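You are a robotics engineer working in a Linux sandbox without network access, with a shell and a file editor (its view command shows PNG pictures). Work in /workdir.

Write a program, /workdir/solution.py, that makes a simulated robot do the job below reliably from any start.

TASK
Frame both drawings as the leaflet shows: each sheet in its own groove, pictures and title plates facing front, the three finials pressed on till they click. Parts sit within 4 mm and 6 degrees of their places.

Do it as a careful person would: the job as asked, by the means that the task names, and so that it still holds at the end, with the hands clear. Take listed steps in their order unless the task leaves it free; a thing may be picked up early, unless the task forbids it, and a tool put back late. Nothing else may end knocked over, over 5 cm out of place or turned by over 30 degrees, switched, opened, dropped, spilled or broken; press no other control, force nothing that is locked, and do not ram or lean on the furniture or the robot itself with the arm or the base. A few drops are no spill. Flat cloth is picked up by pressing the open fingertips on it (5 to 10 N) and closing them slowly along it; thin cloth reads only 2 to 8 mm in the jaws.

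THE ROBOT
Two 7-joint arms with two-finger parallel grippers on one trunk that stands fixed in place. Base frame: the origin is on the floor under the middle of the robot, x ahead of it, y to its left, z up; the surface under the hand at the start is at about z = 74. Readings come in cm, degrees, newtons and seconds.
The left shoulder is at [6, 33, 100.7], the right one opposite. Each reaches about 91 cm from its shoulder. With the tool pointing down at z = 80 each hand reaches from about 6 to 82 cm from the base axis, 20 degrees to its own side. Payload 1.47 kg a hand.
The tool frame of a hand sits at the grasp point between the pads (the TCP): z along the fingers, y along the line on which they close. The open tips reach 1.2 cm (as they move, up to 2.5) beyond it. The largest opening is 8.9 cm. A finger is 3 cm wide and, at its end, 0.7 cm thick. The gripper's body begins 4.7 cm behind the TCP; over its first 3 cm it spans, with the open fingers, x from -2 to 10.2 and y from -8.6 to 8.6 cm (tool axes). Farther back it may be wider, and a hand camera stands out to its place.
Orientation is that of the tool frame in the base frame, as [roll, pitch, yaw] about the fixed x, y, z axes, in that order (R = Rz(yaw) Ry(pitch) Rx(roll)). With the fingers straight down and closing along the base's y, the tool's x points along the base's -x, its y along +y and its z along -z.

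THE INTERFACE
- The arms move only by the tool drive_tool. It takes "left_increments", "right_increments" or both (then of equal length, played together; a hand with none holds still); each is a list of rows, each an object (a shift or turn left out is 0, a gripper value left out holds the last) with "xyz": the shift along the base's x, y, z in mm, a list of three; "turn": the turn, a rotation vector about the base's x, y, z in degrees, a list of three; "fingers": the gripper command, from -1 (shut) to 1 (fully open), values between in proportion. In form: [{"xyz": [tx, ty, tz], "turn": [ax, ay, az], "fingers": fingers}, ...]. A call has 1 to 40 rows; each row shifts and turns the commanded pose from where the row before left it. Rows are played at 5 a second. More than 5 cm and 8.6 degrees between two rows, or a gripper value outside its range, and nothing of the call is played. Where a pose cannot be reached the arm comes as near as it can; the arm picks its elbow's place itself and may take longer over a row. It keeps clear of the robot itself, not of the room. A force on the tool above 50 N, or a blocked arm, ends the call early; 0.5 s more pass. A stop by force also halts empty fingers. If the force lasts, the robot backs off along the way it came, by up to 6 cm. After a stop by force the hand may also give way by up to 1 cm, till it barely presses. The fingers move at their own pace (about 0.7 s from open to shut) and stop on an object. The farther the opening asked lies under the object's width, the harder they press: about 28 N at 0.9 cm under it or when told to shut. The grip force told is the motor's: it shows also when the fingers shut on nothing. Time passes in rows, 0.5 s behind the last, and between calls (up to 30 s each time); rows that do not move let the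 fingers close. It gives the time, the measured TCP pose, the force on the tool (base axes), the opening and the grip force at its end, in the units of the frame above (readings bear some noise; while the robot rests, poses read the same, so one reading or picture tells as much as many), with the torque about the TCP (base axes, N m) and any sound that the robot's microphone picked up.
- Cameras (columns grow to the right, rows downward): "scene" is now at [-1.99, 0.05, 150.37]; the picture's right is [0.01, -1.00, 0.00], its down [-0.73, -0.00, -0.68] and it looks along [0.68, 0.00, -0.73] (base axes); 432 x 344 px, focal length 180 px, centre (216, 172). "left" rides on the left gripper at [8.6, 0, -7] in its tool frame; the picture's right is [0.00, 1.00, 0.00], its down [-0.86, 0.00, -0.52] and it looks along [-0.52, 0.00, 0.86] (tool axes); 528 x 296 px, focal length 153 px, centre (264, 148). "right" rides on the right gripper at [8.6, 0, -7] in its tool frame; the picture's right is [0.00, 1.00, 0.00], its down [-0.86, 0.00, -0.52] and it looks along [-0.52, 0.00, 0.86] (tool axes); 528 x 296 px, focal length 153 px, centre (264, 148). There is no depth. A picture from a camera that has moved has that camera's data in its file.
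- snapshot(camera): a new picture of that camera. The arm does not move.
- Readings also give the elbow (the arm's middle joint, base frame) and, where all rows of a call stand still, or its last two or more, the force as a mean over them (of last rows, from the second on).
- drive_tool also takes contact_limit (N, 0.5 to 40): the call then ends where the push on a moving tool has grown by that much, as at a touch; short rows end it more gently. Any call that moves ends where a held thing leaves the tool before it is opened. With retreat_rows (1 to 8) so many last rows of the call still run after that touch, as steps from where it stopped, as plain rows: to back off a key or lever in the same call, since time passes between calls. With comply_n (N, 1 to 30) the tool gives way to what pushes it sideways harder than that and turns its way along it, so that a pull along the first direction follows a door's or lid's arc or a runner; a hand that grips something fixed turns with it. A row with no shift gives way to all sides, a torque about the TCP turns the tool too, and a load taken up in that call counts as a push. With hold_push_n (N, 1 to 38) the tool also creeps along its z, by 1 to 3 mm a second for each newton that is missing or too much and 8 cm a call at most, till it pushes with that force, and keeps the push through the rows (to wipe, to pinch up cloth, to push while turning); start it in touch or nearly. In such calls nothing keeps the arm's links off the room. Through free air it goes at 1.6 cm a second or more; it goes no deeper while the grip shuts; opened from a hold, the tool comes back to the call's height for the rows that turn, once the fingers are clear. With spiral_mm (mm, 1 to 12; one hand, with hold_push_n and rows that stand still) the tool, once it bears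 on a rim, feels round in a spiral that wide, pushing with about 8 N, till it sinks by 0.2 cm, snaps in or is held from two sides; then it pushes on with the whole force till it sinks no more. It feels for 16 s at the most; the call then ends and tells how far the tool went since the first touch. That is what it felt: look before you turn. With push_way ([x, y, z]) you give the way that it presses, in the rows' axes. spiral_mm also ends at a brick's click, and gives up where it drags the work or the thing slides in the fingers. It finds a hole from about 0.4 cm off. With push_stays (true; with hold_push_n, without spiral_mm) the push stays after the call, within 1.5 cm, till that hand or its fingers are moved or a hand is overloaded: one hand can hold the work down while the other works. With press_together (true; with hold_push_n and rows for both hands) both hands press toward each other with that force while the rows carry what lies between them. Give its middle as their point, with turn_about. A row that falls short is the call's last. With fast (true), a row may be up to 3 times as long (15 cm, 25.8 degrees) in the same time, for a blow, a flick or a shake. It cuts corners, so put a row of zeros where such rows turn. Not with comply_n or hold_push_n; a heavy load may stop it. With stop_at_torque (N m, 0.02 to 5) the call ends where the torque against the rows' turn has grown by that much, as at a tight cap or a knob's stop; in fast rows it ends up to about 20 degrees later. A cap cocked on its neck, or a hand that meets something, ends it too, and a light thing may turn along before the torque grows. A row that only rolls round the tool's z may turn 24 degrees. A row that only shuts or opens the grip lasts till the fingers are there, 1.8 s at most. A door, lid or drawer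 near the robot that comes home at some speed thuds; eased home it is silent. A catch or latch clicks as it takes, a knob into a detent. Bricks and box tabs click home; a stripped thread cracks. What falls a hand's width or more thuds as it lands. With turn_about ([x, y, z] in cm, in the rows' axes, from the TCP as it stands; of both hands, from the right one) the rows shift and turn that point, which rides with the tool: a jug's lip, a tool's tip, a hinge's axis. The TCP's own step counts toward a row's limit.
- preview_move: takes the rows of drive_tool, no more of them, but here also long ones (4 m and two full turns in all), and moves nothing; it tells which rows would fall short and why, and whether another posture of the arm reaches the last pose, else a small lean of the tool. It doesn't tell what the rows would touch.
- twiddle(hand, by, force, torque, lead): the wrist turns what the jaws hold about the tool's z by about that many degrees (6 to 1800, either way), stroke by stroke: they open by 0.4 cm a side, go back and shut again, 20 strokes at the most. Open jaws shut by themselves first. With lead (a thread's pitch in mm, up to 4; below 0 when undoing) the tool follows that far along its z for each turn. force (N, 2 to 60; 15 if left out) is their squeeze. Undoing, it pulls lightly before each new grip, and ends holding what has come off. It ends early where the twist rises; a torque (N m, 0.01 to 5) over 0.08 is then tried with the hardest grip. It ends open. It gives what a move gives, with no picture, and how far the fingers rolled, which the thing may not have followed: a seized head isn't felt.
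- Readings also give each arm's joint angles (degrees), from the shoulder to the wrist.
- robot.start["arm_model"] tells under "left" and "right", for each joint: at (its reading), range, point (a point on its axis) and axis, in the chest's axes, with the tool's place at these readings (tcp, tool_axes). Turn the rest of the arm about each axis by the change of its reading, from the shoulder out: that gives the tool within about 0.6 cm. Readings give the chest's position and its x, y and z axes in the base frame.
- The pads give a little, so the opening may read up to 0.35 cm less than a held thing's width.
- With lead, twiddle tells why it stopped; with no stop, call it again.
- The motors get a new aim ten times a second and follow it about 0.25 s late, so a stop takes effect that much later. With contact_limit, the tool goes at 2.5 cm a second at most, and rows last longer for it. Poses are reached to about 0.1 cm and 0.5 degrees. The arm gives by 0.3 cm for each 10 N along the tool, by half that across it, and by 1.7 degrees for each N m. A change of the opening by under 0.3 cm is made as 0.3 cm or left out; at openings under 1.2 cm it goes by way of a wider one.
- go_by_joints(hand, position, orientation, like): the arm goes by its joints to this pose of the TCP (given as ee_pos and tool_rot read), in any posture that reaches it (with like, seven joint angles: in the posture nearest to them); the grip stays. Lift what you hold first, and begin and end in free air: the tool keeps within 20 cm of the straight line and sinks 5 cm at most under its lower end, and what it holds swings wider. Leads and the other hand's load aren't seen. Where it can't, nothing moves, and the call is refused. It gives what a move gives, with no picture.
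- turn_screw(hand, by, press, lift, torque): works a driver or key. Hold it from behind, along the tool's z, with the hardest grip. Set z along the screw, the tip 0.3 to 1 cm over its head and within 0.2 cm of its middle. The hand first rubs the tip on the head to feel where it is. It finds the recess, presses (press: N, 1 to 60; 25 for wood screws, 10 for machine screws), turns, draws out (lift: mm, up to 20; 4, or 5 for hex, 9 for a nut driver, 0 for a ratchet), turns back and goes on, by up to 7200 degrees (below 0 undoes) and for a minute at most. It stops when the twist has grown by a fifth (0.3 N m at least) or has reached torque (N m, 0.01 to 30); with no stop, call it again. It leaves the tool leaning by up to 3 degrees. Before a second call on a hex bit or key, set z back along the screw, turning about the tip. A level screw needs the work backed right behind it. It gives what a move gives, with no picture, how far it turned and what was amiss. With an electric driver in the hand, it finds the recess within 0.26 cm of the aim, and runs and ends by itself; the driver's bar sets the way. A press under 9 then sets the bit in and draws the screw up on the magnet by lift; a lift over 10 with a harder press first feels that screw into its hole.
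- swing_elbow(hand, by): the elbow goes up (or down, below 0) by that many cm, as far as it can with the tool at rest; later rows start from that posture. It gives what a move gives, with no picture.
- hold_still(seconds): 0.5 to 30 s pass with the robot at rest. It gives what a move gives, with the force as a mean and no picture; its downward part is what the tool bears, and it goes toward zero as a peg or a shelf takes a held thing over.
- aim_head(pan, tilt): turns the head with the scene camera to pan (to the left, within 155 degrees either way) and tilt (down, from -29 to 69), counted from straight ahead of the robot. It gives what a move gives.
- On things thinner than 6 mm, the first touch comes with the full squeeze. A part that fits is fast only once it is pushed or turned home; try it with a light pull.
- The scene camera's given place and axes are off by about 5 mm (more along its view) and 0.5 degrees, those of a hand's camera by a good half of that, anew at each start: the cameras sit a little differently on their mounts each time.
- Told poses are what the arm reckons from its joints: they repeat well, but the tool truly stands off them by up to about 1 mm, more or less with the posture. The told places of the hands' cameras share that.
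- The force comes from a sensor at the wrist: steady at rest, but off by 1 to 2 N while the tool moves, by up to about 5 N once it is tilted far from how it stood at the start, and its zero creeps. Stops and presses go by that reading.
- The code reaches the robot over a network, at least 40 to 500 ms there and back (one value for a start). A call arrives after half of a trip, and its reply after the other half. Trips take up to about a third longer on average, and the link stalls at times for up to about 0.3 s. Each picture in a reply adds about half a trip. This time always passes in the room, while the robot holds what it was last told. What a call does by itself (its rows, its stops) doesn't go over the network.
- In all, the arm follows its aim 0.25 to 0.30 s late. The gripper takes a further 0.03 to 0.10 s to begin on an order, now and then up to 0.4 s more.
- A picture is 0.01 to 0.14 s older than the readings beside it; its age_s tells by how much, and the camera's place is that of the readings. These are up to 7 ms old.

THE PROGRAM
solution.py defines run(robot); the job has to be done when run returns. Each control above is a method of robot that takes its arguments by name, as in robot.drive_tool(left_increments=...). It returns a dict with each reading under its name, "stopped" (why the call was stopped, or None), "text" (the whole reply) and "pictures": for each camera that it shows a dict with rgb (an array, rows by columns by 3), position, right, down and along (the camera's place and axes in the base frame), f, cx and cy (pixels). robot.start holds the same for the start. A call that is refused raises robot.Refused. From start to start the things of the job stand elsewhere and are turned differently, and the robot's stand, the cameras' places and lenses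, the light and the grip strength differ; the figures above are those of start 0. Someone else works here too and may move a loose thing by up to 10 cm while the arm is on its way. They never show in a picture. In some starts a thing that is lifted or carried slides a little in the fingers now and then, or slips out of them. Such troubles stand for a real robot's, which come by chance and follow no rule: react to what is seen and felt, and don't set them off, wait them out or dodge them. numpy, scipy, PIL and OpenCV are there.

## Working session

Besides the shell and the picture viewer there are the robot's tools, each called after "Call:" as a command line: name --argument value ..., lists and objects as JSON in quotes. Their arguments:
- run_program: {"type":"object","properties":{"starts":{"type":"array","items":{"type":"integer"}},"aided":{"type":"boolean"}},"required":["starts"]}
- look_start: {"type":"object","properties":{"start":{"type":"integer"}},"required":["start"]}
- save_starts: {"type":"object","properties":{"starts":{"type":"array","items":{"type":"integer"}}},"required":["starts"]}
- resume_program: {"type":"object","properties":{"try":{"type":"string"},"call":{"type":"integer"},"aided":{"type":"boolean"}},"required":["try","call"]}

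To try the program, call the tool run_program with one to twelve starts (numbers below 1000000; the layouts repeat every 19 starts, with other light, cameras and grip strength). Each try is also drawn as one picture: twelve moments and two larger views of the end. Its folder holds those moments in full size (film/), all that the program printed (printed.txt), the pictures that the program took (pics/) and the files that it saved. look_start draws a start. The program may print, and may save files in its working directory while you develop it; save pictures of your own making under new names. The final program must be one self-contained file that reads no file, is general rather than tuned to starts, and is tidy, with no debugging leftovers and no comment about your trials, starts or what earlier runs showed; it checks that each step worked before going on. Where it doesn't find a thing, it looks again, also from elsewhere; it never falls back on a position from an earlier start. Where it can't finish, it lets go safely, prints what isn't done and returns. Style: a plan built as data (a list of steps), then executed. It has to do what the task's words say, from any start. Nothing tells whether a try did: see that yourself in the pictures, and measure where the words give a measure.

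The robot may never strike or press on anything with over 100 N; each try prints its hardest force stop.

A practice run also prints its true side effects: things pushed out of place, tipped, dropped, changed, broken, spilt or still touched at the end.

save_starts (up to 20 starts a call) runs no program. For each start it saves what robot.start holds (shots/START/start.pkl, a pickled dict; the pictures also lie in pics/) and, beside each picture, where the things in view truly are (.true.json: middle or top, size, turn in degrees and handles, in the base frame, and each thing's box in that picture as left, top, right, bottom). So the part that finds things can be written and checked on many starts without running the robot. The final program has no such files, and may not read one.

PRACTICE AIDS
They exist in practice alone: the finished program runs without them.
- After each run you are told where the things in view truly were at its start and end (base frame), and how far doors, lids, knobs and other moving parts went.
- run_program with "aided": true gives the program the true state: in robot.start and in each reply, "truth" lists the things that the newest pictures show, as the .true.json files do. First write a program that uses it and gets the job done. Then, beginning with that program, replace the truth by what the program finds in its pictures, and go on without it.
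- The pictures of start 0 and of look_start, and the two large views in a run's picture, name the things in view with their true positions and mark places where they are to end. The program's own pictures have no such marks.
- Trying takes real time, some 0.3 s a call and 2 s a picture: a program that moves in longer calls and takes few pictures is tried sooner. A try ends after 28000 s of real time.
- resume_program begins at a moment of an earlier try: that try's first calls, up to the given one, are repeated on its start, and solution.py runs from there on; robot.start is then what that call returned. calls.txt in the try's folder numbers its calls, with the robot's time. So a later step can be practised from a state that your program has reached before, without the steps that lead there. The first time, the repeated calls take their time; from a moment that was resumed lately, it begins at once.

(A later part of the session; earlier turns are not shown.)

Call:
resume_program --try "063_start85" --call 405

```text
start 85: the program ran to its end; ended at 815 s after 58 calls; force stops 0; side effects: none; picture: runs/065_start85/film.png
truly, at the start (base frame, cm): frame plinth middle [61.3, 0.5, 75.2], turned -178.0 degrees; end post middle [68.4, 24.0, 82.9], turned -92.0 degrees; middle post middle [68.2, 18.2, 82.9], turned -92.0 degrees; end post middle [61.6, -45.2, 82.5], turned -78.0 degrees; glazing pane middle [65.4, 34.1, 81.1], turned -92.0 degrees; window mount middle [60.7, 34.3, 81.2], turned -92.0 degrees; pot study middle [56.4, 34.5, 81.1], turned -92.0 degrees; backing board middle [69.9, 33.9, 81.1], turned -92.0 degrees; gold title plate middle [56.0, 24.5, 76.4], turned -92.0 degrees; glazing pane middle [65.5, -38.0, 81.1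], turned -90.0 degrees; window mount middle [61.0, -37.9, 81.2], turned -90.0 degrees; leaf study middle [56.5, -38.0, 81.1], turned -90.0 degrees; backing board middle [70.0, -38.0, 81.1], turned -90.0 degrees; silver title plate middle [56.5, -28.0, 76.4], turned -90.0 degrees; top rail middle [67.0, -22.1, 77.2], turned 0.0 degrees; finial middle [61.6, 22.3, 76.7], turned -37.0 degrees
truly, at the end (base frame, cm): frame plinth middle [53.8, -2.0, 75.2], turned -94.0 degrees; end post middle [56.1, 10.1, 83.5], turned -94.0 degrees; middle post middle [55.2, -2.1, 83.5], turned 87.0 degrees; end post middle [54.3, -14.2, 83.5], turned 86.0 degrees; glazing pane middle [65.4, 34.1, 81.1], turned -92.0 degrees; window mount middle [60.7, 34.3, 81.2], turned -92.0 degrees; pot study middle [56.4, 34.5, 81.1], turned -92.0 degrees; backing board middle [69.9, 33.9, 81.1], turned -92.0 degrees; gold title plate middle [56.0, 24.5, 76.4], turned -92.0 degrees; glazing pane middle [65.5, -38.0, 81.1], turned -90.0 degrees; window mount middle [60.7, -37.9, 81.1], turned -90.0 degrees; leaf study middle [56.5, -38.0, 81.1], turned -90.0 degrees; backing board middle [70.0, -38.0, 81.1], turned -90.0 degrees; silver title plate middle [56.5, -28.0, 76.4], turned -90.0 degrees; top rail middle [67.0, -22.1, 77.2], turned 0.0 degrees; finial middle [61.6, 22.3, 76.7], turned -38.0 degrees
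```

```bash
cd /workdir; grep -v 'top rail' tmp/sweep.txt | cut -c1-150 | head -80; cat tmp/stress.py tmp/x2.py; cat cases.py
```

```text
right finial rest 0 yaw 10 (38, 10) l47/7:25>60up[0 0 1] l22/3:30>30 [252s]
right finial rest 0 yaw 10 (44, -48) r43/7:55>30 [4s]
right finial rest 0 yaw 10 (66, -6) l25/3:5>30up[-1  0  0] l37/7:40>45 [159s]
right finial rest 0 yaw 100 (38, 10) r54/7:40>45 [15s]
right finial rest 0 yaw 100 (44, -48) r46/7:40>45 [9s]
right finial rest 0 yaw 100 (66, -6) l30/4:5>16up[-1  0  0] l37/7:40>45 [164s]
right finial rest 0 yaw 190 (38, 10) l59/7:40>45 [13s]
right finial rest 0 yaw 190 (44, -48) r27/3:5>30up[-1  0  0] r39/7:40>45 [116s]
right finial rest 0 yaw 190 (66, -6) l37/7:5>16up[-1  0  0] l37/7:40>45 [154s]
right finial rest 0 yaw 280 (38, 10) l40/7:40>45 [13s]
right finial rest 0 yaw 280 (44, -48) r38/7:40>45 [6s]
# forced slips for practice: _WANT(name,rng) -> how many times to drop it
import random as _r
_DROPS={}
def _truth_of(shop,part):
    key={'drawing':'study'}.get(part.kind.name,part.kind.name.split()[-1]); c=[t for t in (_T[0] or []) if key in t['name']]
    return [(t['centre'],t['yaw'],t['tilt']) for t in c]
_deliver=deliver
def deliver(shop,hand,part):
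    n=_DROPS.get(part.name,0); r=_r.Random(f"{part.name}{n}{_SALT}{shop.link.robot.start['left_ee_pos']}{shop.link.robot.start['pictures']['scene']['f'] if 'scene' in shop.link.robot.start.get('pictures',{}) else 0}")
    if part.carry.stopover or not _WANT(part.name,n,r):
        _DROPS[part.name]=n+(not part.carry.stopover)*99; return _deliver(shop,hand,part)
    _DROPS[part.name]=n+1
    park(shop,shop.other_hand(hand)); path=best_route(shop,hand,hover_over_seat(shop,hand,part))
    if path is None: return _deliver(shop,hand,part)
    path=stations(hand.aim,*path)[:40]; k=r.randrange(1+len(path)//5,len(path)+1); P=[hand.aim]+path[:k+2]
    rows=[{"xyz":(10*w).tolist(),"turn":t.tolist()} for w,t in map(between,P,P[1:])][:40]; rows[k-1]['fingers']=min(1,2*(hand.opening+1.2)/8.9-1)
    shop.link.call('drive_tool',**{hand.side+'_increments':rows}); hand.aim=hand.pose
    try: hand.fingers(0)
    except Slipped: pass
    _log('RELEASED',part.name,k,len(path),hand.opening); _pk.dump(_state(shop),open(f'state_c{_N[1]}.pkl','wb'))
    raise Slipped('forced')
_locate=locate
def locate(shop,part):
    if not part.known or part.carrier is None: _pk.dump(_state(shop),open(f'state_c{_N[1]}.pkl','wb')); _log('STEP fit the '+part.name,f'c{_N[1]}')
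    _locate(shop,part)
_SALT=0
print=_log
_WANT=lambda name,n,r: n<1 and r.random()<(1 if 'plate' in name else 0.15 if 'post' in name else 0.3)
ROUNDS=2; TRIES=3; _SKIP=False
_attempt2=attempt
def attempt(shop,step):
    ok=_attempt2(shop,step); _FAILS[step.words]=_FAILS.get(step.words,0)+(not ok)
    return ok or (_FAILS[step.words]>=2 and 'post' not in step.words)
_FAILS={}
_locate2=locate
def locate(shop,part):
    if 'plate' in part.name and _DROPS.get(part.name):
        hand=shop.hands[part.side]; spot=part.last_seen[:3,3]; views=[shop.look('scene')]+overview(shop,hand,spot)
        c=[t for v in views for t in v.truth if ('gold' if part.side=='left' else 'silver') in t['name']]
        if c:
            t=c[0]; part.put(pose(t['centre'])@spin(Z,t['yaw'])@spin(X,t['tilt'])@pose(-part.shape.middle)); used=[]
            for k in range(3):
                used.append(viewpoint(shop,hand,part,used,17.5))
                if used[-1] is None: break
                try: travel(shop,hand,used[-1],8.9); views.append(shop.look(hand.side))
                except Trouble: pass
            _log('DROP',part.name,'from',spot,'views',[v.n for v in views],[(t['centre'],t['yaw'],t['tilt'])])
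            part.put(part.pose,shop.plinth); return
    _locate2(shop,part)
import sys,re,glob
pat=sys.argv[2] if len(sys.argv)>2 else '.'
for d in sorted(glob.glob(f'/workdir/runs/{sys.argv[1]}*')):
    L=open(d+'/log.txt').read().split('\n')
    for i,l in enumerate(L):
        m=re.match(r'RELEASED (.*?) \d',l)
        if not m or not re.search(pat,m[1]): continue
        name=m[1]; o=[]; c=None
        for x in L[i+1:]:
            if x.startswith('STEP') and c is None: c=x.split()[-1]
            if x.startswith(('DONE','FAILED')): o.append(x.split()[0]); break
            if x.startswith(' hunt') and not o: o.append('h'+x.split()[3])
            if x.startswith(' inspect'): o.append('I' if 'True' in x else 'i-'); 
            if x.startswith(' inspect') and 'True' in x and len(o)<4: o.append(re.sub(r'\s+',' ',x.split('err')[-1].split('] yaw')[0]+'] t'+x.split('tilt ')[-1].split()[0]) if 'err' in x else '?')
            if x.startswith(' choose_carry') and 'False [' != x[14:21]: o.append('stop' if ' True ' in x else 'C')
            if x.startswith(' drag'): o.append('drag')
            if x.startswith(' !drag'): o.append('nodrag')
            if x.startswith(' insert'): o.append('ins')
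            if x.startswith(' !insert'): o.append('noins')
        s=' '.join(o); s=re.sub(r'((?:I )+(?:drag|nodrag|stop) )\1+',r'\1* ',s)
        print(d.split('start')[-1],name.replace('left ','l').replace('right ','r'),c,s[:150])
```

```bash
cd /workdir && ls && ps aux | grep -E "u3.py" | head -3; cat tmp/sweep.txt | tail -60; cat mk.sh; cat tmp/x2.py
```

```text
cases.py
dev0.py
devlog.py
dv.py
ed.py
geo.py
go.sh
kin.py
lg.sh
lib0.py
mk.sh
mont.py
old
pics
py
res.py
runs
shots
solution.py
src
start0
sumlog.py
t
tmp
tools.py
agent    15027  0.0  0.0   4320  2684 ?        S    20:02   0:00 grep -E u3.py
top rail rest 0 yaw 10 (38, 10) l26/12:0>0 [0s]
top rail rest 0 yaw 10 (44, -48) r21/12:0>0 [0s]
top rail rest 0 yaw 10 (66, -6) l23/12:0>0 [0s]
top rail rest 0 yaw 100 (38, 10) l28/12:0>0 [0s]
top rail rest 0 yaw 100 (44, -48) r18/12:0>0 [0s]
top rail rest 0 yaw 100 (66, -6) l21/12:0>0 [0s]
top rail rest 0 yaw 190 (38, 10) l26/12:0>0 [0s]
top rail rest 0 yaw 190 (44, -48) r21/12:0>0 [0s]
top rail rest 0 yaw 190 (66, -6) l23/12:0>0 [0s]
top rail rest 0 yaw 280 (38, 10) l28/12:0>0 [0s]
top rail rest 0 yaw 280 (44, -48) r18/12:0>0 [0s]
top rail rest 0 yaw 280 (66, -6) l21/12:0>0 [0s]
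top rail rest 1 yaw 10 (38, 10) NONE [0s]
top rail rest 1 yaw 10 (44, -48) NONE [0s]
top rail rest 1 yaw 10 (66, -6) NONE [0s]
top rail rest 1 yaw 100 (38, 10) NONE [0s]
top rail rest 1 yaw 100 (44, -48) NONE [0s]
top rail rest 1 yaw 100 (66, -6) NONE [0s]
top rail rest 1 yaw 190 (38, 10) NONE [0s]
top rail rest 1 yaw 190 (44, -48) NONE [0s]
top rail rest 1 yaw 190 (66, -6) NONE [0s]
top rail rest 1 yaw 280 (38, 10) NONE [0s]
top rail rest 1 yaw 280 (44, -48) NONE [0s]
top rail rest 1 yaw 280 (66, -6) NONE [0s]
right finial rest 0 yaw 10 (38, 10) l47/7:25>60up[0 0 1] l22/3:30>30 [252s]
right finial rest 0 yaw 10 (44, -48) r43/7:55>30 [4s]
right finial rest 0 yaw 10 (66, -6) l25/3:5>30up[-1  0  0] l37/7:40>45 [159s]
right finial rest 0 yaw 100 (38, 10) r54/7:40>45 [15s]
right finial rest 0 yaw 100 (44, -48) r46/7:40>45 [9s]
right finial rest 0 yaw 100 (66, -6) l30/4:5>16up[-1  0  0] l37/7:40>45 [164s]
right finial rest 0 yaw 190 (38, 10) l59/7:40>45 [13s]
right finial rest 0 yaw 190 (44, -48) r27/3:5>30up[-1  0  0] r39/7:40>45 [116s]
right finial rest 0 yaw 190 (66, -6) l37/7:5>16up[-1  0  0] l37/7:40>45 [154s]
right finial rest 0 yaw 280 (38, 10) l40/7:40>45 [13s]
right finial rest 0 yaw 280 (44, -48) r38/7:40>45 [6s]
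right finial rest 0 yaw 280 (66, -6) l28/3:5>30up[-1  0  0] l37/7:40>45 [181s]
middle finial rest 0 yaw 10 (38, 10) l47/7:25>60up[0 0 1] l21/3:30>30 [202s]
middle finial rest 0 yaw 10 (44, -48) r43/7:55>30 [5s]
middle finial rest 0 yaw 10 (66, -6) l25/3:5>30up[-1  0  0] l39/7:40>45 [117s]
middle finial rest 0 yaw 100 (38, 10) r55/7:40>45 [13s]
middle finial rest 0 yaw 100 (44, -48) r46/7:40>45 [9s]
middle finial rest 0 yaw 100 (66, -6) l30/4:5>16up[-1  0  0] l39/7:40>45 [117s]
middle finial rest 0 yaw 190 (38, 10) l61/7:40>45 [284s]
middle finial rest 0 yaw 190 (44, -48) r27/3:5>30up[-1  0  0] r43/7:40>45 [154s]
middle finial rest 0 yaw 190 (66, -6) l37/7:5>16up[-1  0  0] l39/7:40>45 [127s]
middle finial rest 0 yaw 280 (38, 10) l42/7:40>45 [9s]
middle finial rest 0 yaw 280 (44, -48) r42/7:40>45 [6s]
#!/bin/bash
# usage: mk.sh [extra.py ...]  -> solution.py (sources + logging)
cat src/[a-z]_*.py devlog.py "$@" > solution.py
_WANT=lambda name,n,r: n<1 and r.random()<(1 if 'plate' in name else 0.15 if 'post' in name else 0.3)
ROUNDS=2; TRIES=3; _SKIP=False
_attempt2=attempt
def attempt(shop,step):
    ok=_attempt2(shop,step); _FAILS[step.words]=_FAILS.get(step.words,0)+(not ok)
    return ok or (_FAILS[step.words]>=2 and 'post' not in step.words)
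_FAILS={}
_locate2=locate
def locate(shop,part):
    if 'plate' in part.name and _DROPS.get(part.name):
        hand=shop.hands[part.side]; spot=part.last_seen[:3,3]; views=[shop.look('scene')]+overview(shop,hand,spot)
        c=[t for v in views for t in v.truth if ('gold' if part.side=='left' else 'silver') in t['name']]
        if c:
            t=c[0]; part.put(pose(t['centre'])@spin(Z,t['yaw'])@spin(X,t['tilt'])@pose(-part.shape.middle)); used=[]
            for k in range(3):
                used.append(viewpoint(shop,hand,part,used,17.5))
                if used[-1] is None: break
                try: travel(shop,hand,used[-1],8.9); views.append(shop.look(hand.side))
                except Trouble: pass
            _log('DROP',part.name,'from',spot,'views',[v.n for v in views],[(t['centre'],t['yaw'],t['tilt'])])
            part.put(part.pose,shop.plinth); return
    _locate2(shop,part)
```

```bash
cd /workdir && wc -l src/*.py && cat src/z_plan.py && cat src/k_fit.py
```

```text
   124 src/a_base.py
   206 src/b_arm.py
   234 src/c_shapes.py
   251 src/d_sight.py
   107 src/e_hunt.py
   149 src/f_parts.py
    79 src/g_shop.py
   186 src/h_motion.py
   360 src/i_find.py
   149 src/j_plinth.py
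   350 src/k_fit.py
   265 src/l_sheets.py
    78 src/z_plan.py
  2538 total


# ---------------------------------------------------------------------------- the plan

Step = namedtuple("Step", "stage words action arguments")
TRIES, ROUNDS = 4, 3


def clear_hands(shop):
    for hand in shop.hands.values():
        park(shop, hand)


def make_plan():
    """The steps in the leaflet's order. Those of one stage may be done in any order."""
    def stage(kind, places, action=fit_part):
        return [Step(kind, f"fit the {place} {kind}", action, (f"{place} {kind}",)) for place in places]

    return [Step("survey", "find the kit", survey, ()),
            Step("plinth", "set the plinth ready", bring_plinth, ()),
            *stage("post", ("left", "right", "middle")),
            *stage("backing", SIGNS),
            *stage("drawing", SIGNS),
            *stage("mount", SIGNS),
            *stage("pane", SIGNS),
            *stage("rail", ("top",)),
            *stage("finial", ("right", "left", "middle"), press_finial),
            *stage("title plate", SIGNS),
            Step("end", "take the hands clear", clear_hands, ())]


def regain(shop):
    """After trouble: takes the hands out of the way and looks for what has been moved."""
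    for hand in shop.hands.values():
        hand.aim = hand.pose
        for part in shop.carried_by(hand):
            if hand.opening < 0.12:
                part.lose()
    clear_hands(shop)
    find_stands(shop)


def empty_hands(shop):
    """Puts down what a hand still holds and takes the hands clear."""
    with contextlib.suppress(Trouble):
        for part in shop.parts.values():
            if part.held:
                put_aside(shop, part.carrier, part)
        clear_hands(shop)


def attempt(shop, step):
    """Does one step, trying again after trouble; tells whether it is done."""
    for _ in range(TRIES):
        try:
            step.action(shop, *step.arguments)
            return True
        except Trouble as trouble:
            print(f"{step.words}: {trouble}")
            if isinstance(trouble, Blocked):
                break
        with contextlib.suppress(Trouble):
            regain(shop)
    empty_hands(shop)
    return False


def run(robot):
    shop, waiting = Shop(robot), make_plan()
    while waiting:
        stage = [step for step in waiting if step.stage == waiting[0].stage]
        for step in stage * ROUNDS:
            if step in waiting and attempt(shop, step):
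                waiting.remove(step)
        if any(step in waiting for step in stage):
            print("Not done: " + "; ".join(step.words for step in waiting))
            return
    print("The frame is built.")


# ---------------------------------------------------------------------------- taking and fitting parts

AWKWARD, HEAVIEST = 60, 3.0


def whereabouts(shop, part):
    """The places where a lost part may be, likeliest first, each with what carries it there. Looks about as needed."""
    spot, home = part.last_seen[:3, 3], home_of(shop, part)
    hand = shop.hands_for(spot)[0]
    park(shop, hand)
    views = [shop.look("scene")] + overview(shop, hand, spot)
    seen = hunt(shop, part, views, spot, 26)
    if seen.merit > 0.55:
        yield seen.pose, None
    near = np.linalg.norm(home[:2, 3] - spot[:2]) < 12
    if near and len(part.shunned) < 2 and seen.merit < 0.75 and presence(shop, part, views[1:], home) > 0.5:
        yield home, shop.racks[part.side]
    if 0.4 < seen.merit <= 0.55:
        yield seen.pose, None
    for hand in shop.hands_for(spot):
        views += [view for x in (45, 68) for view in overview(shop, hand, (x, 28 * hand.sign), (0, 90))]
        seen = hunt(shop, part, views)
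        if seen.merit > 0.4:
            yield seen.pose, None


def locate(shop, part):
    """Makes sure of where a part is before it is reached for."""
    if part.known and (part.carrier is not None or inspect(shop, part)):
        return
    if part.known:
        part.lose()
    for at, carrier in whereabouts(shop, part):
        part.put(at if carrier else right_way_round(shop, part, [], at, part.last_seen), carrier)
        if carrier or inspect(shop, part):
            return
        part.place = None
    raise Blocked(f"the {part.name} is not to be found")


def seat_stance(shop, hand, part):
    return Stance(shop, hand, part, seat_of(shop, part), 0.6 * part.kind.inside, part.kind.mouth + 0.4)


def best_carry(shop, part):
    """The best way to the seat: with the hand on the part's side, or with the other one where that is awkward."""
    best = None
    for extra, hand in zip((0, 12), shop.hands_for(part.middle)):
        limit = np.inf if best is None else best.cost - extra
        if limit > 18:
            carry = plan_carry(Stance(shop, hand, part, part.pose), seat_stance(shop, hand, part), limit)
            best = best if carry is None else carry._replace(cost=carry.cost + extra)
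    return best


def free_place(shop, part, hand, turn):
    """A pose in which a part, turned so, rests on the table near a hand and clear of all else; or None."""
    others, at = Obstacles(shop.things(part)), turn @ pose(-part.shape.middle)
    at = moved(at, (TABLE - underside(part.shape, at)) * Z)
    spots = [moved(at, (x, y * hand.sign, 0)) for x, y in ((38, 32), (36, 42), (36, 24), (46, 46), (32, 14))]
    return next((spot for spot in spots if others.gap(part.shape, spot) > 3.5), None)


def stops(shop, hand, part):
    """The ways to put a part down, each with what speaks against it; the last is to keep it turned as it is."""
    for cost, turn in [(0, turn) for turn in part.kind.stops] + [(25, pose(axes=part.pose[:3, :3]))]:
        place = free_place(shop, part, hand, turn)
        if place is not None:
            yield cost, Stance(shop, hand, part, place, 1.2)


def stopover(shop, part, limit):
    """A carry to a place on the table from which the part goes to its seat at less than this cost in all; or None.
    As a last resort it only brings the part into the open."""
    for hand in shop.hands_for(part.middle):
        start, seat, best = Stance(shop, hand, part, part.pose), seat_stance(shop, hand, part), None
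        for cost, stop in stops(shop, hand, part):
            first = plan_carry(start, stop, limit - cost)
            if first:
                second = plan_carry(Stance(shop, hand, part, stop.at), seat, min(limit - first.cost, AWKWARD))
                cost += first.cost + (second.cost if second else 2 * AWKWARD)
                if cost < limit:
                    best, limit = first._replace(stopover=True), cost - 8
        if best is not None:
            return best
    return None


def choose_carry(shop, part):
    """The way to the seat or, where that is awkward, to a place where the part lies better; or None."""
    carry = best_carry(shop, part)
    if part.carrier is None and part.kind.holds is SHEET_HOLDS:
        raised = best_lift(shop, part, part.pose)
        if raised.cost < min(AWKWARD, np.inf if carry is None else carry.cost - 12):
            return raised
    if carry is None or carry.cost > AWKWARD:
        carry = stopover(shop, part, np.inf if carry is None else carry.cost) or carry
    return carry


def confirm(shop, part, view):
    """Corrects a part's place by a view from just above it. Raises if it is no longer there."""
    if part.carrier is not None:
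        anchor(shop, part.carrier, view, part.middle)
        there = presence(shop, part, [view], part.pose) > 0.3
    else:
        fit = fit_edges([(part.shape, SAME)], part.pose, [0.12, 0.12, 0.05, 0.3, 0.3, 1.0], [view], shop.things(part), pose(part.middle))
        overlap = Evidence([view], part.shape.colours[0], shop.things(part)).overlap(Placed(part.shape, fit.pose))
        there = fit.length < 3 or fit.share * max(overlap, 0.35 * COLOURS[part.shape.colours[0]].faint) > 0.15
        part.put(fit.pose)
    if not there:
        part.lose()
        raise Trouble(f"the {part.name} is not where it was")


def take(shop, part, carry):
    """Grips a part and lifts it out."""
    hand, hold = carry.hand, carry.hold
    grip, way = inverse(part.pose) @ carry.take, way_out(carry.take)
    part.shunned.append((hand, carry.take))
    travel(shop, hand, above(shop, hand, carry.take, hold.opening, way), hold.opening, [at_height(carry.leave, carry.take[2, 3] + 10)])
    confirm(shop, part, shop.look(hand.side))
    goal = part.pose @ grip
    hover = moved(goal, (between(goal, hand.aim)[0] @ way - 1.2) * way)
    hand.move(*map(hand.chain.within_reach, stations(hand.aim, hover, pace=1.0)), rest=1)
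    unladen = hand.force
    descent = [*map(hand.chain.within_reach, stations(hand.aim, goal, pace=0.5)[:-1]), goal]
    hand.move(*map(hand.corrected, descent), contact_limit=5)
    if hand.pose[2, 3] < goal[2, 3] + 0.35:
        if part.shape.flat and abs(part.pose[2, 1]) > 0.95:
            hand.nudge(-0.8 * Z, pace=0.12, contact_limit=1.5)
            hand.move(hand.aim @ shift(z=tip_reach(hold.opening) - tip_reach(hold.width)))
        missed = untwist(inverse(hand.pose) @ goal) * (1, 0, 1, 0, 1, 0)
        hand.fingers(0)
        if abs(hand.opening - hold.width) < min(0.4, 0.6 * hold.width):
            part.take_up(carry, twist(missed) @ inverse(grip))
            hand.nudge(2.0 * way, pace=0.7)
            if hand.force[2] > unladen[2] - HEAVIEST:
                return
            hand.nudge(-2.0 * way, pace=0.4, contact_limit=10)
        hand.fingers(hold.opening)
    part.lose()
    hand.move(above(shop, hand, goal, hold.opening, way))
    raise Trouble(f"the {part.name} could not be gripped")


def check_grip(hand, part):
    if hand.opening < 0.12:
        raise Slipped(f"the {hand.side} hand lost the {part.name}")


def measure(shop, hand, part):
    """Looks at the frame and at how the part sits in the fingers; tells whether it is the right way round."""
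    check_grip(hand, part)
    mouth = apply(seat_of(shop, part), (part.kind.mouth + part.shape.low[2]) * Z)
    views = [shop.look(hand.side)]
    anchor(shop, shop.plinth, views[0], mouth)
    if part.shape.radius > 8 and part.kind is not TOP_RAIL:
        scene = shop.look("scene")
        fit = refit(shop, shop.plinth, [scene], shop.plinth.pose, [0.15, 0.15, 0.15, 0.02, 0.02, 0.02], pose(mouth))
        if fit.share > 0.5:
            scene.camera.offset = inverse(scene.told) @ shop.plinth.pose @ inverse(fit.pose) @ scene.pose
            views.append(scene)
    others, pieces = shop.things(part), [(part.shape, SAME)]
    pads = frame(hand.pose[:3, 3], way_out(hand.pose), hand.pose[:3, 0])
    fits = [(fit_edges(pieces, moved(hand.pose @ part.gripped, -slide * Z), part.doubt, views, others, pads), slide)
            for slide in np.arange(0, 3, 0.4)]
    wariness = fits[0][0].length * 0.035
    fit, slide = max(fits, key=lambda pair: pair[0].support - 0.35 * pair[0].length
                     - wariness * (abs(pair[1] - part.slide) + 1.5 * (pair[1] != part.slide)))
    if fit.share > 0.3:
        part.put(fit.pose, hand)
        part.slide = slide
    if part.strayed and part.faced:
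        part.put(right_way_round(shop, part, views, part.pose, part.pose), hand)
    return apart(part.place, part.gripped)[1] < 90


def aim_over_seat(shop, hand, part, height, offset=(0, 0)):
    """The pose to tell the hand so that its part stands this high over the seat."""
    seat = seat_of(shop, part)
    target = min((seat @ turn for turn in part.kind.alike), key=lambda at: apart(at, part.pose)[1])
    return hand.corrected(moved(target, seat[:3, :3] @ (*offset, height)) @ inverse(part.place))


def height_over_seat(shop, part):
    return (inverse(seat_of(shop, part)) @ part.pose)[2, 3]


def lowest_height(shop, hand, part):
    """How near to its seat the part can be brought before the fingers meet something."""
    obstacles = shop.obstacles(hand, part)
    return next((z for z in np.arange(-0.8, part.kind.mouth, 0.1)
                 if obstacles.gap(gripper(round(hand.opening, 1)), aim_over_seat(shop, hand, part, z)) > 0.1), part.kind.mouth)


def hover_over_seat(shop, hand, part):
    """Where the hand holds its part to look at it and at its seat. The rail is held in front, or it would hide the pins."""
    carry = part.carry
    leave = min(seat_stance(shop, hand, part).tools(carry.hold), key=lambda tool: apart(tool, carry.leave)[1], default=carry.leave)
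    aside = -4.5 * shop.plinth.pose[:3, 1] * (part.kind is TOP_RAIL)
    return above(shop, hand, moved(leave, aside + (part.kind.mouth + SLIDE - 2.0) * Z), carry.hold.opening)


def caught(shop, hand, free):
    """Whether the held part is fast from two sides: then it is in its seat, and has slid further in the fingers than it seemed."""
    start, pushes = hand.aim, []
    for way in np.outer((1, -1), shop.plinth.pose[:3, 1]):
        hand.move(moved(start, 0.4 * way), pace=0.2, rest=1)
        pushes.append((free - hand.force) @ way)
    hand.move(start)
    return min(pushes) > 1.0


def insert(shop, hand, part):
    """Lowers the held part into its seat; where it meets a rim, tries beside that spot."""
    kind, firmness, free = part.kind, 0.6 if part.kind.name == "plate" else 1.0, hand.force
    if kind is TOP_RAIL:
        hand.move(aim_over_seat(shop, hand, part, height_over_seat(shop, part)))
    hand.move(aim_over_seat(shop, hand, part, kind.mouth + 1.0), pace=1.0, contact_limit=5)
    for count in range(24):
        if count == 12:
            part.doubt = np.maximum(part.doubt, (0.12, 0, 0, 0, min(10 / part.shape.radius, 3.0), 0))
        if count % 6 == 0:
            hand.move(rest=1)
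            measure(shop, hand, part)
        offset = 0.6 * np.sqrt(count) * heading(137.5 * count)[:2] * kind.play
        floor = lowest_height(shop, hand, part)
        hand.move(aim_over_seat(shop, hand, part, kind.mouth + 0.35, offset), pace=1.0, rest=1)
        first = max(floor, kind.mouth - 1.2)
        met = hand.move(aim_over_seat(shop, hand, part, first, offset), pace=0.2 * firmness, contact_limit=3.5 * firmness)
        if not met and first > floor:
            hand.nudge((floor - first) * Z, pace=0.5 if first - floor > 2 else 0.2, contact_limit=6)
        check_grip(hand, part)
        if height_over_seat(shop, part) < kind.inside:
            return
        stop = hand.aim
        hand.nudge((kind.mouth + 0.5 - height_over_seat(shop, part)) * Z, pace=1.0)
        if count % 6 == 2 and kind.holds is not SHEET_HOLDS and caught(shop, hand, free):
            hand.move(stop, pace=0.2, contact_limit=3)
            return
    raise Trouble(f"the {part.name} does not go in")


def let_go(hand, opening):
    hand.fingers(opening)
    hand.nudge(1.5 * way_out(hand.aim), pace=0.7)


def withdraw(shop, hand, opening):
    hand.move(above(shop, hand, hand.aim, opening, way_out(hand.aim)), rest=1)


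def set_down(shop, hand, part, goal):
    """Lowers the held part onto the table, with the hand near the given pose."""
    opening = part.carry.hold.opening
    travel(shop, hand, above(shop, hand, moved(goal, 1.5 * Z), opening))
    hand.move(hand.corrected(moved(goal, -0.5 * Z)), pace=0.25, contact_limit=3)
    check_grip(hand, part)
    part.put(goal @ part.place)
    let_go(hand, opening)
    withdraw(shop, hand, opening)


def put_aside(shop, hand, part):
    """Puts the held part down in the way that suits the grip best."""
    hold, best = part.carry.hold._replace(tool=inverse(part.place)), Grasp(np.inf, None)
    for cost, stop in stops(shop, hand, part):
        grasp = stop.grasp(hold)
        if cost + grasp.cost <= best.cost:
            best = Grasp(cost + grasp.cost, stop.at @ hold.tool if grasp.tool is None else grasp.tool)
    if best.tool is None:
        raise Trouble(f"there is no room to put the {part.name} down")
    set_down(shop, hand, part, best.tool)


def check_seated(shop, hand, part):
    view = shop.look(hand.side)
    anchor(shop, shop.plinth, view, part.middle)
    if presence(shop, part, [view], part.pose) < 0.3:
        part.lose()
        raise Trouble(f"the {part.name} is not in its place")


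def deliver(shop, hand, part):
    """Takes the held part to its seat, or to the place where it is to be taken anew."""
    part.shunned.clear()
    if part.carry.stopover:
        set_down(shop, hand, part, part.carry.leave)
        return
    travel(shop, hand, hover_over_seat(shop, hand, part))
    if not measure(shop, hand, part):
        put_aside(shop, hand, part)
        return
    insert(shop, hand, part)
    part.place, part.carrier = part.seat, shop.plinth
    let_go(hand, part.carry.hold.opening)
    check_seated(shop, hand, part)
    withdraw(shop, hand, part.carry.hold.opening)


def fit_part(shop, name):
    """Takes a part from where it is and puts it into its seat."""
    part = shop.parts[name]
    for _ in range(7):
        if not part.held:
            locate(shop, part)
            if part.carrier is shop.plinth:
                return
            carry = choose_carry(shop, part)
            if carry is not None:
                (take if carry.lift is None else raise_sheet)(shop, part, carry)
            elif part.carrier is None and (part.shape.flat or part.put_off):
                drag(shop, part)
            else:
                part.put_off = True
                raise Blocked(f"the {name} cannot be taken as it lies")
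        if part.held:
            deliver(shop, part.carrier, part)
    if part.carrier is not shop.plinth:
        raise Trouble(f"the {name} does not come to lie well")


def press_finial(shop, name):
    """Presses a finial down with the shut fingertips till it clicks."""
    fit_part(shop, name)
    part = shop.parts[name]
    top = apply(part.pose, FINIAL.high[2] * Z)
    hand = shop.hands_for(top + 3 * SIGNS[part.side] * Y)[0]
    touch = pointing_down(top + tip_reach(0) * Z, bearing(top - hand.chain.points[0]))
    travel(shop, hand, above(shop, hand, touch, 3.0), 3.0)
    check_seated(shop, hand, part)
    touch = pose(apply(part.pose, FINIAL.high[2] * Z) + tip_reach(0) * Z, touch[:3, :3])
    hand.move(moved(touch, 1.2 * Z), opening=0.0, rest=3)
    free = hand.force
    shop.link.heard("snap")
    hand.move(moved(touch, -0.6 * Z), pace=0.2, contact_limit=3)
    start, clicked = hand.pose, False
    for _ in range(16):
        clicked, push = shop.link.heard("snap"), (hand.force - free)[2]
        if clicked or push > 46.5 or hand.pose[2, 3] < touch[2, 3] - 1.5:
            break
        drift = (start[:3, 3] - hand.pose[:3, 3]) * (1, 1, 0)
        hand.nudge(drift - np.clip((48 - push) * 0.04, 0.1, 0.4) * Z, pace=0.12, rest=1)
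    hand.move(moved(start, 0.5 * Z), pace=0.7)
    hand.move(above(shop, hand, start, 0.0))
    if not clicked:
        raise Trouble(f"the {name} did not click")
```

```bash
cd /workdir && pkill -f u3.py; cat devlog.py; cat cases.py; cat go.sh; cat lg.sh; ls tmp/x*.py; nproc
```

```text
# ---- dev logging
import pickle as _pk, time as _tm, traceback as _tb
np.set_printoptions(precision=2,suppress=True,linewidth=200)
_LOG=open('log.txt','w'); _N=[0,0]; _S=[None]
def _log(*a): _LOG.write(' '.join(map(str,a))+'\n'); _LOG.flush()
def _state(shop):
    def car(b): return None if b.carrier is None else getattr(b.carrier,'name',None) or b.carrier.side
    return {'bodies':{b.name:(b.place,car(b),getattr(b,'last_seen',None),getattr(b,'gripped',None),getattr(b,'doubt',None)) for b in [shop.plinth,shop.leaflet,*shop.racks.values(),*shop.parts.values()]},
            'pics':{n:p.picture for n,p in shop.parts.items()},'cloth':[t.pose for t in shop.cloth],'cams':{n:(c.offset,c.white) for n,c in shop.cameras.items()},'aims':{n:h.aim for n,h in shop.hands.items()}}
_call=Link.call
def _c(self,name,**k):
    _N[1]+=1; o=_call(self,name,**k); sd=k.get('hand') or ('left' if 'left_increments' in k else 'right'); rows=k.get(sd+'_increments',[])
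    _log(f"   c{_N[1]} t{o['t']:.1f} {name[:5]} {sd[0]} n{len(rows)}",o[sd+'_ee_pos'],'F',o[sd+'_contact_force'],'op',o[sd+'_opening'],(o['stopped'] or '')[:45],o.get('heard') or '')
    return o
Link.call=_c
_ask=Link.ask
def _a(self,name,**k):
    if name!='preview_move': return _ask(self,name,**k)
    _N[1]+=1; o=_ask(self,name,**k)
    if any('short' in x for x in o): _log(f'  PREVIEW c{_N[1]} n{len([*k.values()][0])}',o['text'][:200])
    return o
Link.ask=_a
def _look(self,name):
    _S[0]=self; got={}
    rb=self.link.robot
    class P:
        def snapshot(_,camera): got['o']=rb.snapshot(camera=camera); return got['o']
    self.link.robot=P()
    try: v=_look0(self,name)
    finally: self.link.robot=rb
    _N[0]+=1; _N[1]+=1; v.n=_N[0]; v.truth=got['o'].get('truth'); _T[0]=v.truth
    _pk.dump({'pic':got['o']['pictures'][name],'cam':name,'last':{k:x for k,x in self.link.last.items() if k not in('pictures','arm_model')},'truth':v.truth,'state':_state(self)},open(f'v{_N[0]:03d}.pkl','wb'))
    _log(f'   c{_N[1]} view {_N[0]} {name}'); return v
_look0=Shop.look; Shop.look=_look; _T=[None]
def _err(b):
    if not _T[0] or not b.known: return ''
    key={'drawing':'study','pane':'pane','plate':'plate','plinth':'plinth'}.get(getattr(getattr(b,'kind',None),'name','plinth'),getattr(getattr(b,'kind',None),'name',''))
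    m=b.middle if b.shape is not PLINTH else apply(b.pose,-1.2*Z); c=[t for t in _T[0] if key in t['name']]
    if not c: return ''
    t=min(c,key=lambda t:np.linalg.norm(m-t['centre'])); return f"err {m-t['centre']} yaw {wrap(bearing(b.pose[:3,0])-t['yaw']):.1f} tilt {t['tilt']}"
def _wrap(name,fmt):
    f=globals()[name]
    def g(*a,**k):
        t0=_tm.process_time(); pre=fmt(a,None,True) if fmt.__code__.co_argcount==3 else None
        try: r=f(*a,**k)
        except Trouble as e: _log(f' !{name}: {e}'); raise
        _log(f' {name}',fmt(a,r,pre) if fmt.__code__.co_argcount==3 else fmt(a,r),f'[{_tm.process_time()-t0:.1f}s]'); return r
    globals()[name]=g
_wrap('anchor',lambda a,r:f'{a[1].name} share {r.share:.2f} len {r.length:.0f} at {a[1].pose[:3,3]} {bearing(a[1].pose[:3,0]):.1f} '+(_err(a[1]) if a[1].shape is PLINTH else ''))
_wrap('presence',lambda a,r:f'{a[1].name} {r:.2f}')
_wrap('hunt',lambda a,r:f'{a[1].name} {r.merit:.2f} {apply(r.pose,a[1].shape.middle)} up {r.pose[2,:3]}')
_wrap('best_way_round',lambda a,r:f'{a[1].name} {r.merit:.2f} {apply(r.pose,a[1].shape.middle)} up {r.pose[2,:3]}')
_wrap('stripes',lambda a,r:f'{r}')
_wrap('inspect',lambda a,r:f'{a[1].name} {r} '+_err(a[1]))
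_wrap('find_stand',lambda a,r:f'{a[1].name} {r} '+(f'{a[1].pose[:3,3]} {bearing(a[1].pose[:3,0]):.1f}' if r else ''))
_wrap('learn_mount',lambda a,r:f'{untwist(a[1][0].camera.offset)}')
_wrap('best_slide',lambda a,r:r.hand and f'{r.hand.side} cost {r.cost:.0f} {"press" if r.hold.width else "push"} op {r.hold.opening} lean {lean(r.course[0]@r.hold.tool):.0f} by {between(r.course[0],r.course[-1])[0]}')
_wrap('choose_carry',lambda a,r:r is not None and f'{r.hand.side} cost {r.cost:.1f} hold {r.hold.cost} w {r.hold.width} cam {bearing(r.take[:3,0]):.0f} lean {lean(r.take):.0f} -> {bearing(r.leave[:3,0]):.0f} {lean(r.leave):.0f} {bool(r.stopover)}'+(f' LIFT op {r.lift.opening}' if r.lift else ''))
_wrap('best_lift',lambda a,r:f'{apply(a[2],a[1].shape.middle)} {r.cost:.1f} '+(f'{r.hand.side} pry {r.lift.pried} lean {lean(r.lift.path[1]):.0f}' if r.hand else ''))
_wrap('resemblance',lambda a,r:f'{r:.2f}')
_wrap('drag',lambda a,r:f'{a[1].middle} {bearing(a[1].pose[:3,2]):.0f}')
_wrap('measure',lambda a,r,pre:a[2].place.copy() if pre is True else f'{a[2].name} moved in tool {untwist(a[2].place@inverse(pre))} over seat {untwist(inverse(seat_of(a[0],a[2]))@a[2].pose)[:5]} '+_err(a[2]))
_attempt=attempt
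def attempt(shop,step):
    _S[0]=shop
    if _FROM:
        if step.words!=_FROM[0]: return True
        st=_pk.loads(_FROM.pop()); _FROM.clear()
        B={b.name:b for b in [shop.leaflet,shop.plinth,*shop.racks.values(),*shop.parts.values()]}; B.update(shop.hands); B['rail']=B['top rail']
        for n,(pl,car,ls,gr,*db) in st['bodies'].items(): B[n].place,B[n].carrier,B[n].last_seen,B[n].gripped,B[n].doubt=pl,B.get(car),ls,gr,(db or [None])[0]
        for n,(o,w) in st['cams'].items(): shop.cameras[n].offset,shop.cameras[n].white=o,w
        for n,p in st.get('pics',{}).items(): B[n].picture=p
        shop.cloth=[Placed(TUFT,p) for p in st.get('cloth',[])]
        for n,a in st['aims'].items(): shop.hands[n].aim=a
        if not shop.leaflet.known: shop.leaflet.put(shift(max(b.middle[0] for b in shop.racks.values()) + 15.7, shop.midline, TABLE) @ spin(Y, 30) @ spin(Z, -90))
    _log('STEP',step.words,f'c{_N[1]}'); _pk.dump(_state(shop),open(f'state_c{_N[1]}.pkl','wb'))
    ok=_attempt(shop,step); _log('DONE' if ok else 'FAILED',step.words)
    return ok or (_SKIP and 'post' not in step.words and 'kit' not in step.words and 'plinth' not in step.words)
_FROM=[]; _SKIP=False
_regain=regain
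def regain(shop):
    _log(' REGAIN'); _regain(shop)
_wrap('insert',lambda a,r:f'{a[2].name} height {height_over_seat(a[0],a[2]):.2f}')
_run=run
def run(robot):
    _pk.dump({k:v for k,v in robot.start.items() if k!='pictures'},open('start.pkl','wb'))
    try: _run(robot)
    except SystemExit: pass
    except Exception: print(_tb.format_exc()[-900:]); _log(_tb.format_exc())
    print('calls',_N[1],'views',_N[0],'cpu',round(_tm.process_time()))
_cs=check_seated
def check_seated(shop,hand,part):
    got=[]; lk=shop.look; shop.look=lambda n:(got.append(lk(n)),got[-1])[1]
    try: _cs(shop,hand,part)
    finally:
        del shop.look
        if got and part.known:
            at=part.pose; f=fit_edges([(part.shape,SAME)],at,[0.25,0.25,0.3,3,2,2] if part.shape.radius<5 else [0.2,0.2,0.3,1,0.5,1],got,shop.things(part),pose(part.middle))
            _log(f' seated {part.name} share {f.share:.2f} len {f.length:.0f} off {apply(inverse(at)@f.pose,part.shape.middle)-part.shape.middle} {apart(at,f.pose)[1]:.1f}')
import sys,re,glob
pat=sys.argv[2] if len(sys.argv)>2 else '.'
for d in sorted(glob.glob(f'/workdir/runs/{sys.argv[1]}*')):
    L=open(d+'/log.txt').read().split('\n')
    for i,l in enumerate(L):
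        m=re.match(r'RELEASED (.*?) \d',l)
        if not m or not re.search(pat,m[1]): continue
        name=m[1]; o=[]; c=None
        for x in L[i+1:]:
            if x.startswith('STEP') and c is None: c=x.split()[-1]
            if x.startswith(('DONE','FAILED')): o.append(x.split()[0]); break
            if x.startswith(' hunt') and not o: o.append('h'+x.split()[3])
            if x.startswith(' inspect'): o.append('I' if 'True' in x else 'i-'); 
            if x.startswith(' inspect') and 'True' in x and len(o)<4: o.append(re.sub(r'\s+',' ',x.split('err')[-1].split('] yaw')[0]+'] t'+x.split('tilt ')[-1].split()[0]) if 'err' in x else '?')
            if x.startswith(' choose_carry') and 'False [' != x[14:21]: o.append('stop' if ' True ' in x else 'C')
            if x.startswith(' drag'): o.append('drag')
            if x.startswith(' !drag'): o.append('nodrag')
            if x.startswith(' insert'): o.append('ins')
            if x.startswith(' !insert'): o.append('noins')
        s=' '.join(o); s=re.sub(r'((?:I )+(?:drag|nodrag|stop) )\1+',r'\1* ',s)
        print(d.split('start')[-1],name.replace('left ','l').replace('right ','r'),c,s[:150])
# usage: go.sh RUN:CALL ...   (state: that call's state file, else the state of the next view)
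cd /workdir; ./py - "$@" <<'P'
import sys,glob,re,os,pickle
D={}
for a in sys.argv[1:]:
    r,c=a.split(':'); d=glob.glob(f'/workdir/runs/{r}')[0]; L=open(d+'/log.txt').read()
    w=[w for w,n in re.findall(r'STEP (.*) c(\d+)\n',L) if int(n)<=int(c)][-1]
    t=float(re.search(r'^'+c+r' (\S+) s',open(d+'/calls.txt').read(),re.M)[1])
    if os.path.exists(f'{d}/state_c{c}.pkl'): st=open(f'{d}/state_c{c}.pkl','rb').read()
    else:
        v=next(int(v) for n,v in re.findall(r'c(\d+) view (\d+)',L) if int(n)>int(c)); st=pickle.dumps(pickle.load(open(f'{d}/v{v:03d}.pkl','rb'))['state'])
    D[t]=(w,st,int(c)); print(r,c,w)
open('/workdir/tmp/extra.py','w').write(f'''_CASES={D!r}
_run3=run
def run(robot):
    w,s,c=_CASES[min(_CASES,key=lambda t:abs(t-robot.start["t"]))]; _FROM[:]=[w,s]; _N[1]=c; _W[0]=w; _run3(robot)
_W=[None]
def _once(shop,name):
    try: _exp(shop,name)
    except Trouble as e: _log('TROUBLE',e)
    raise SystemExit
_mp=make_plan
def make_plan(): return [s._replace(action=_once) if s.words==_W[0] else s for s in _mp()]
''')
P
./mk.sh tmp/extra.py ${X:-tmp/x3.py}
# short log of a run: lg.sh 040 [n]
grep -v '^   c\|best_way_round\|resemblance\|find_stand\|anchor\|stripes\|best_lift\|presence\|measure\|choose_carry F\| drag \|REGAIN\|^calls\|^STEP' /workdir/runs/$1*/log.txt | awk '/^ hunt/{h=$0;next} /^ inspect/{if(h)print h; h=""} {print}' | sed 's/ \[[0-9.]*s\]//; s/  */ /g; s/\(left\|right\) \(drawing\|backing\|mount\|pane\|title plate\|finial\) //' | cut -c1-130 | head -${2:-40}
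tmp/x.py
tmp/x1.py
tmp/x2.py
tmp/x3.py
tmp/x4.py
2
```

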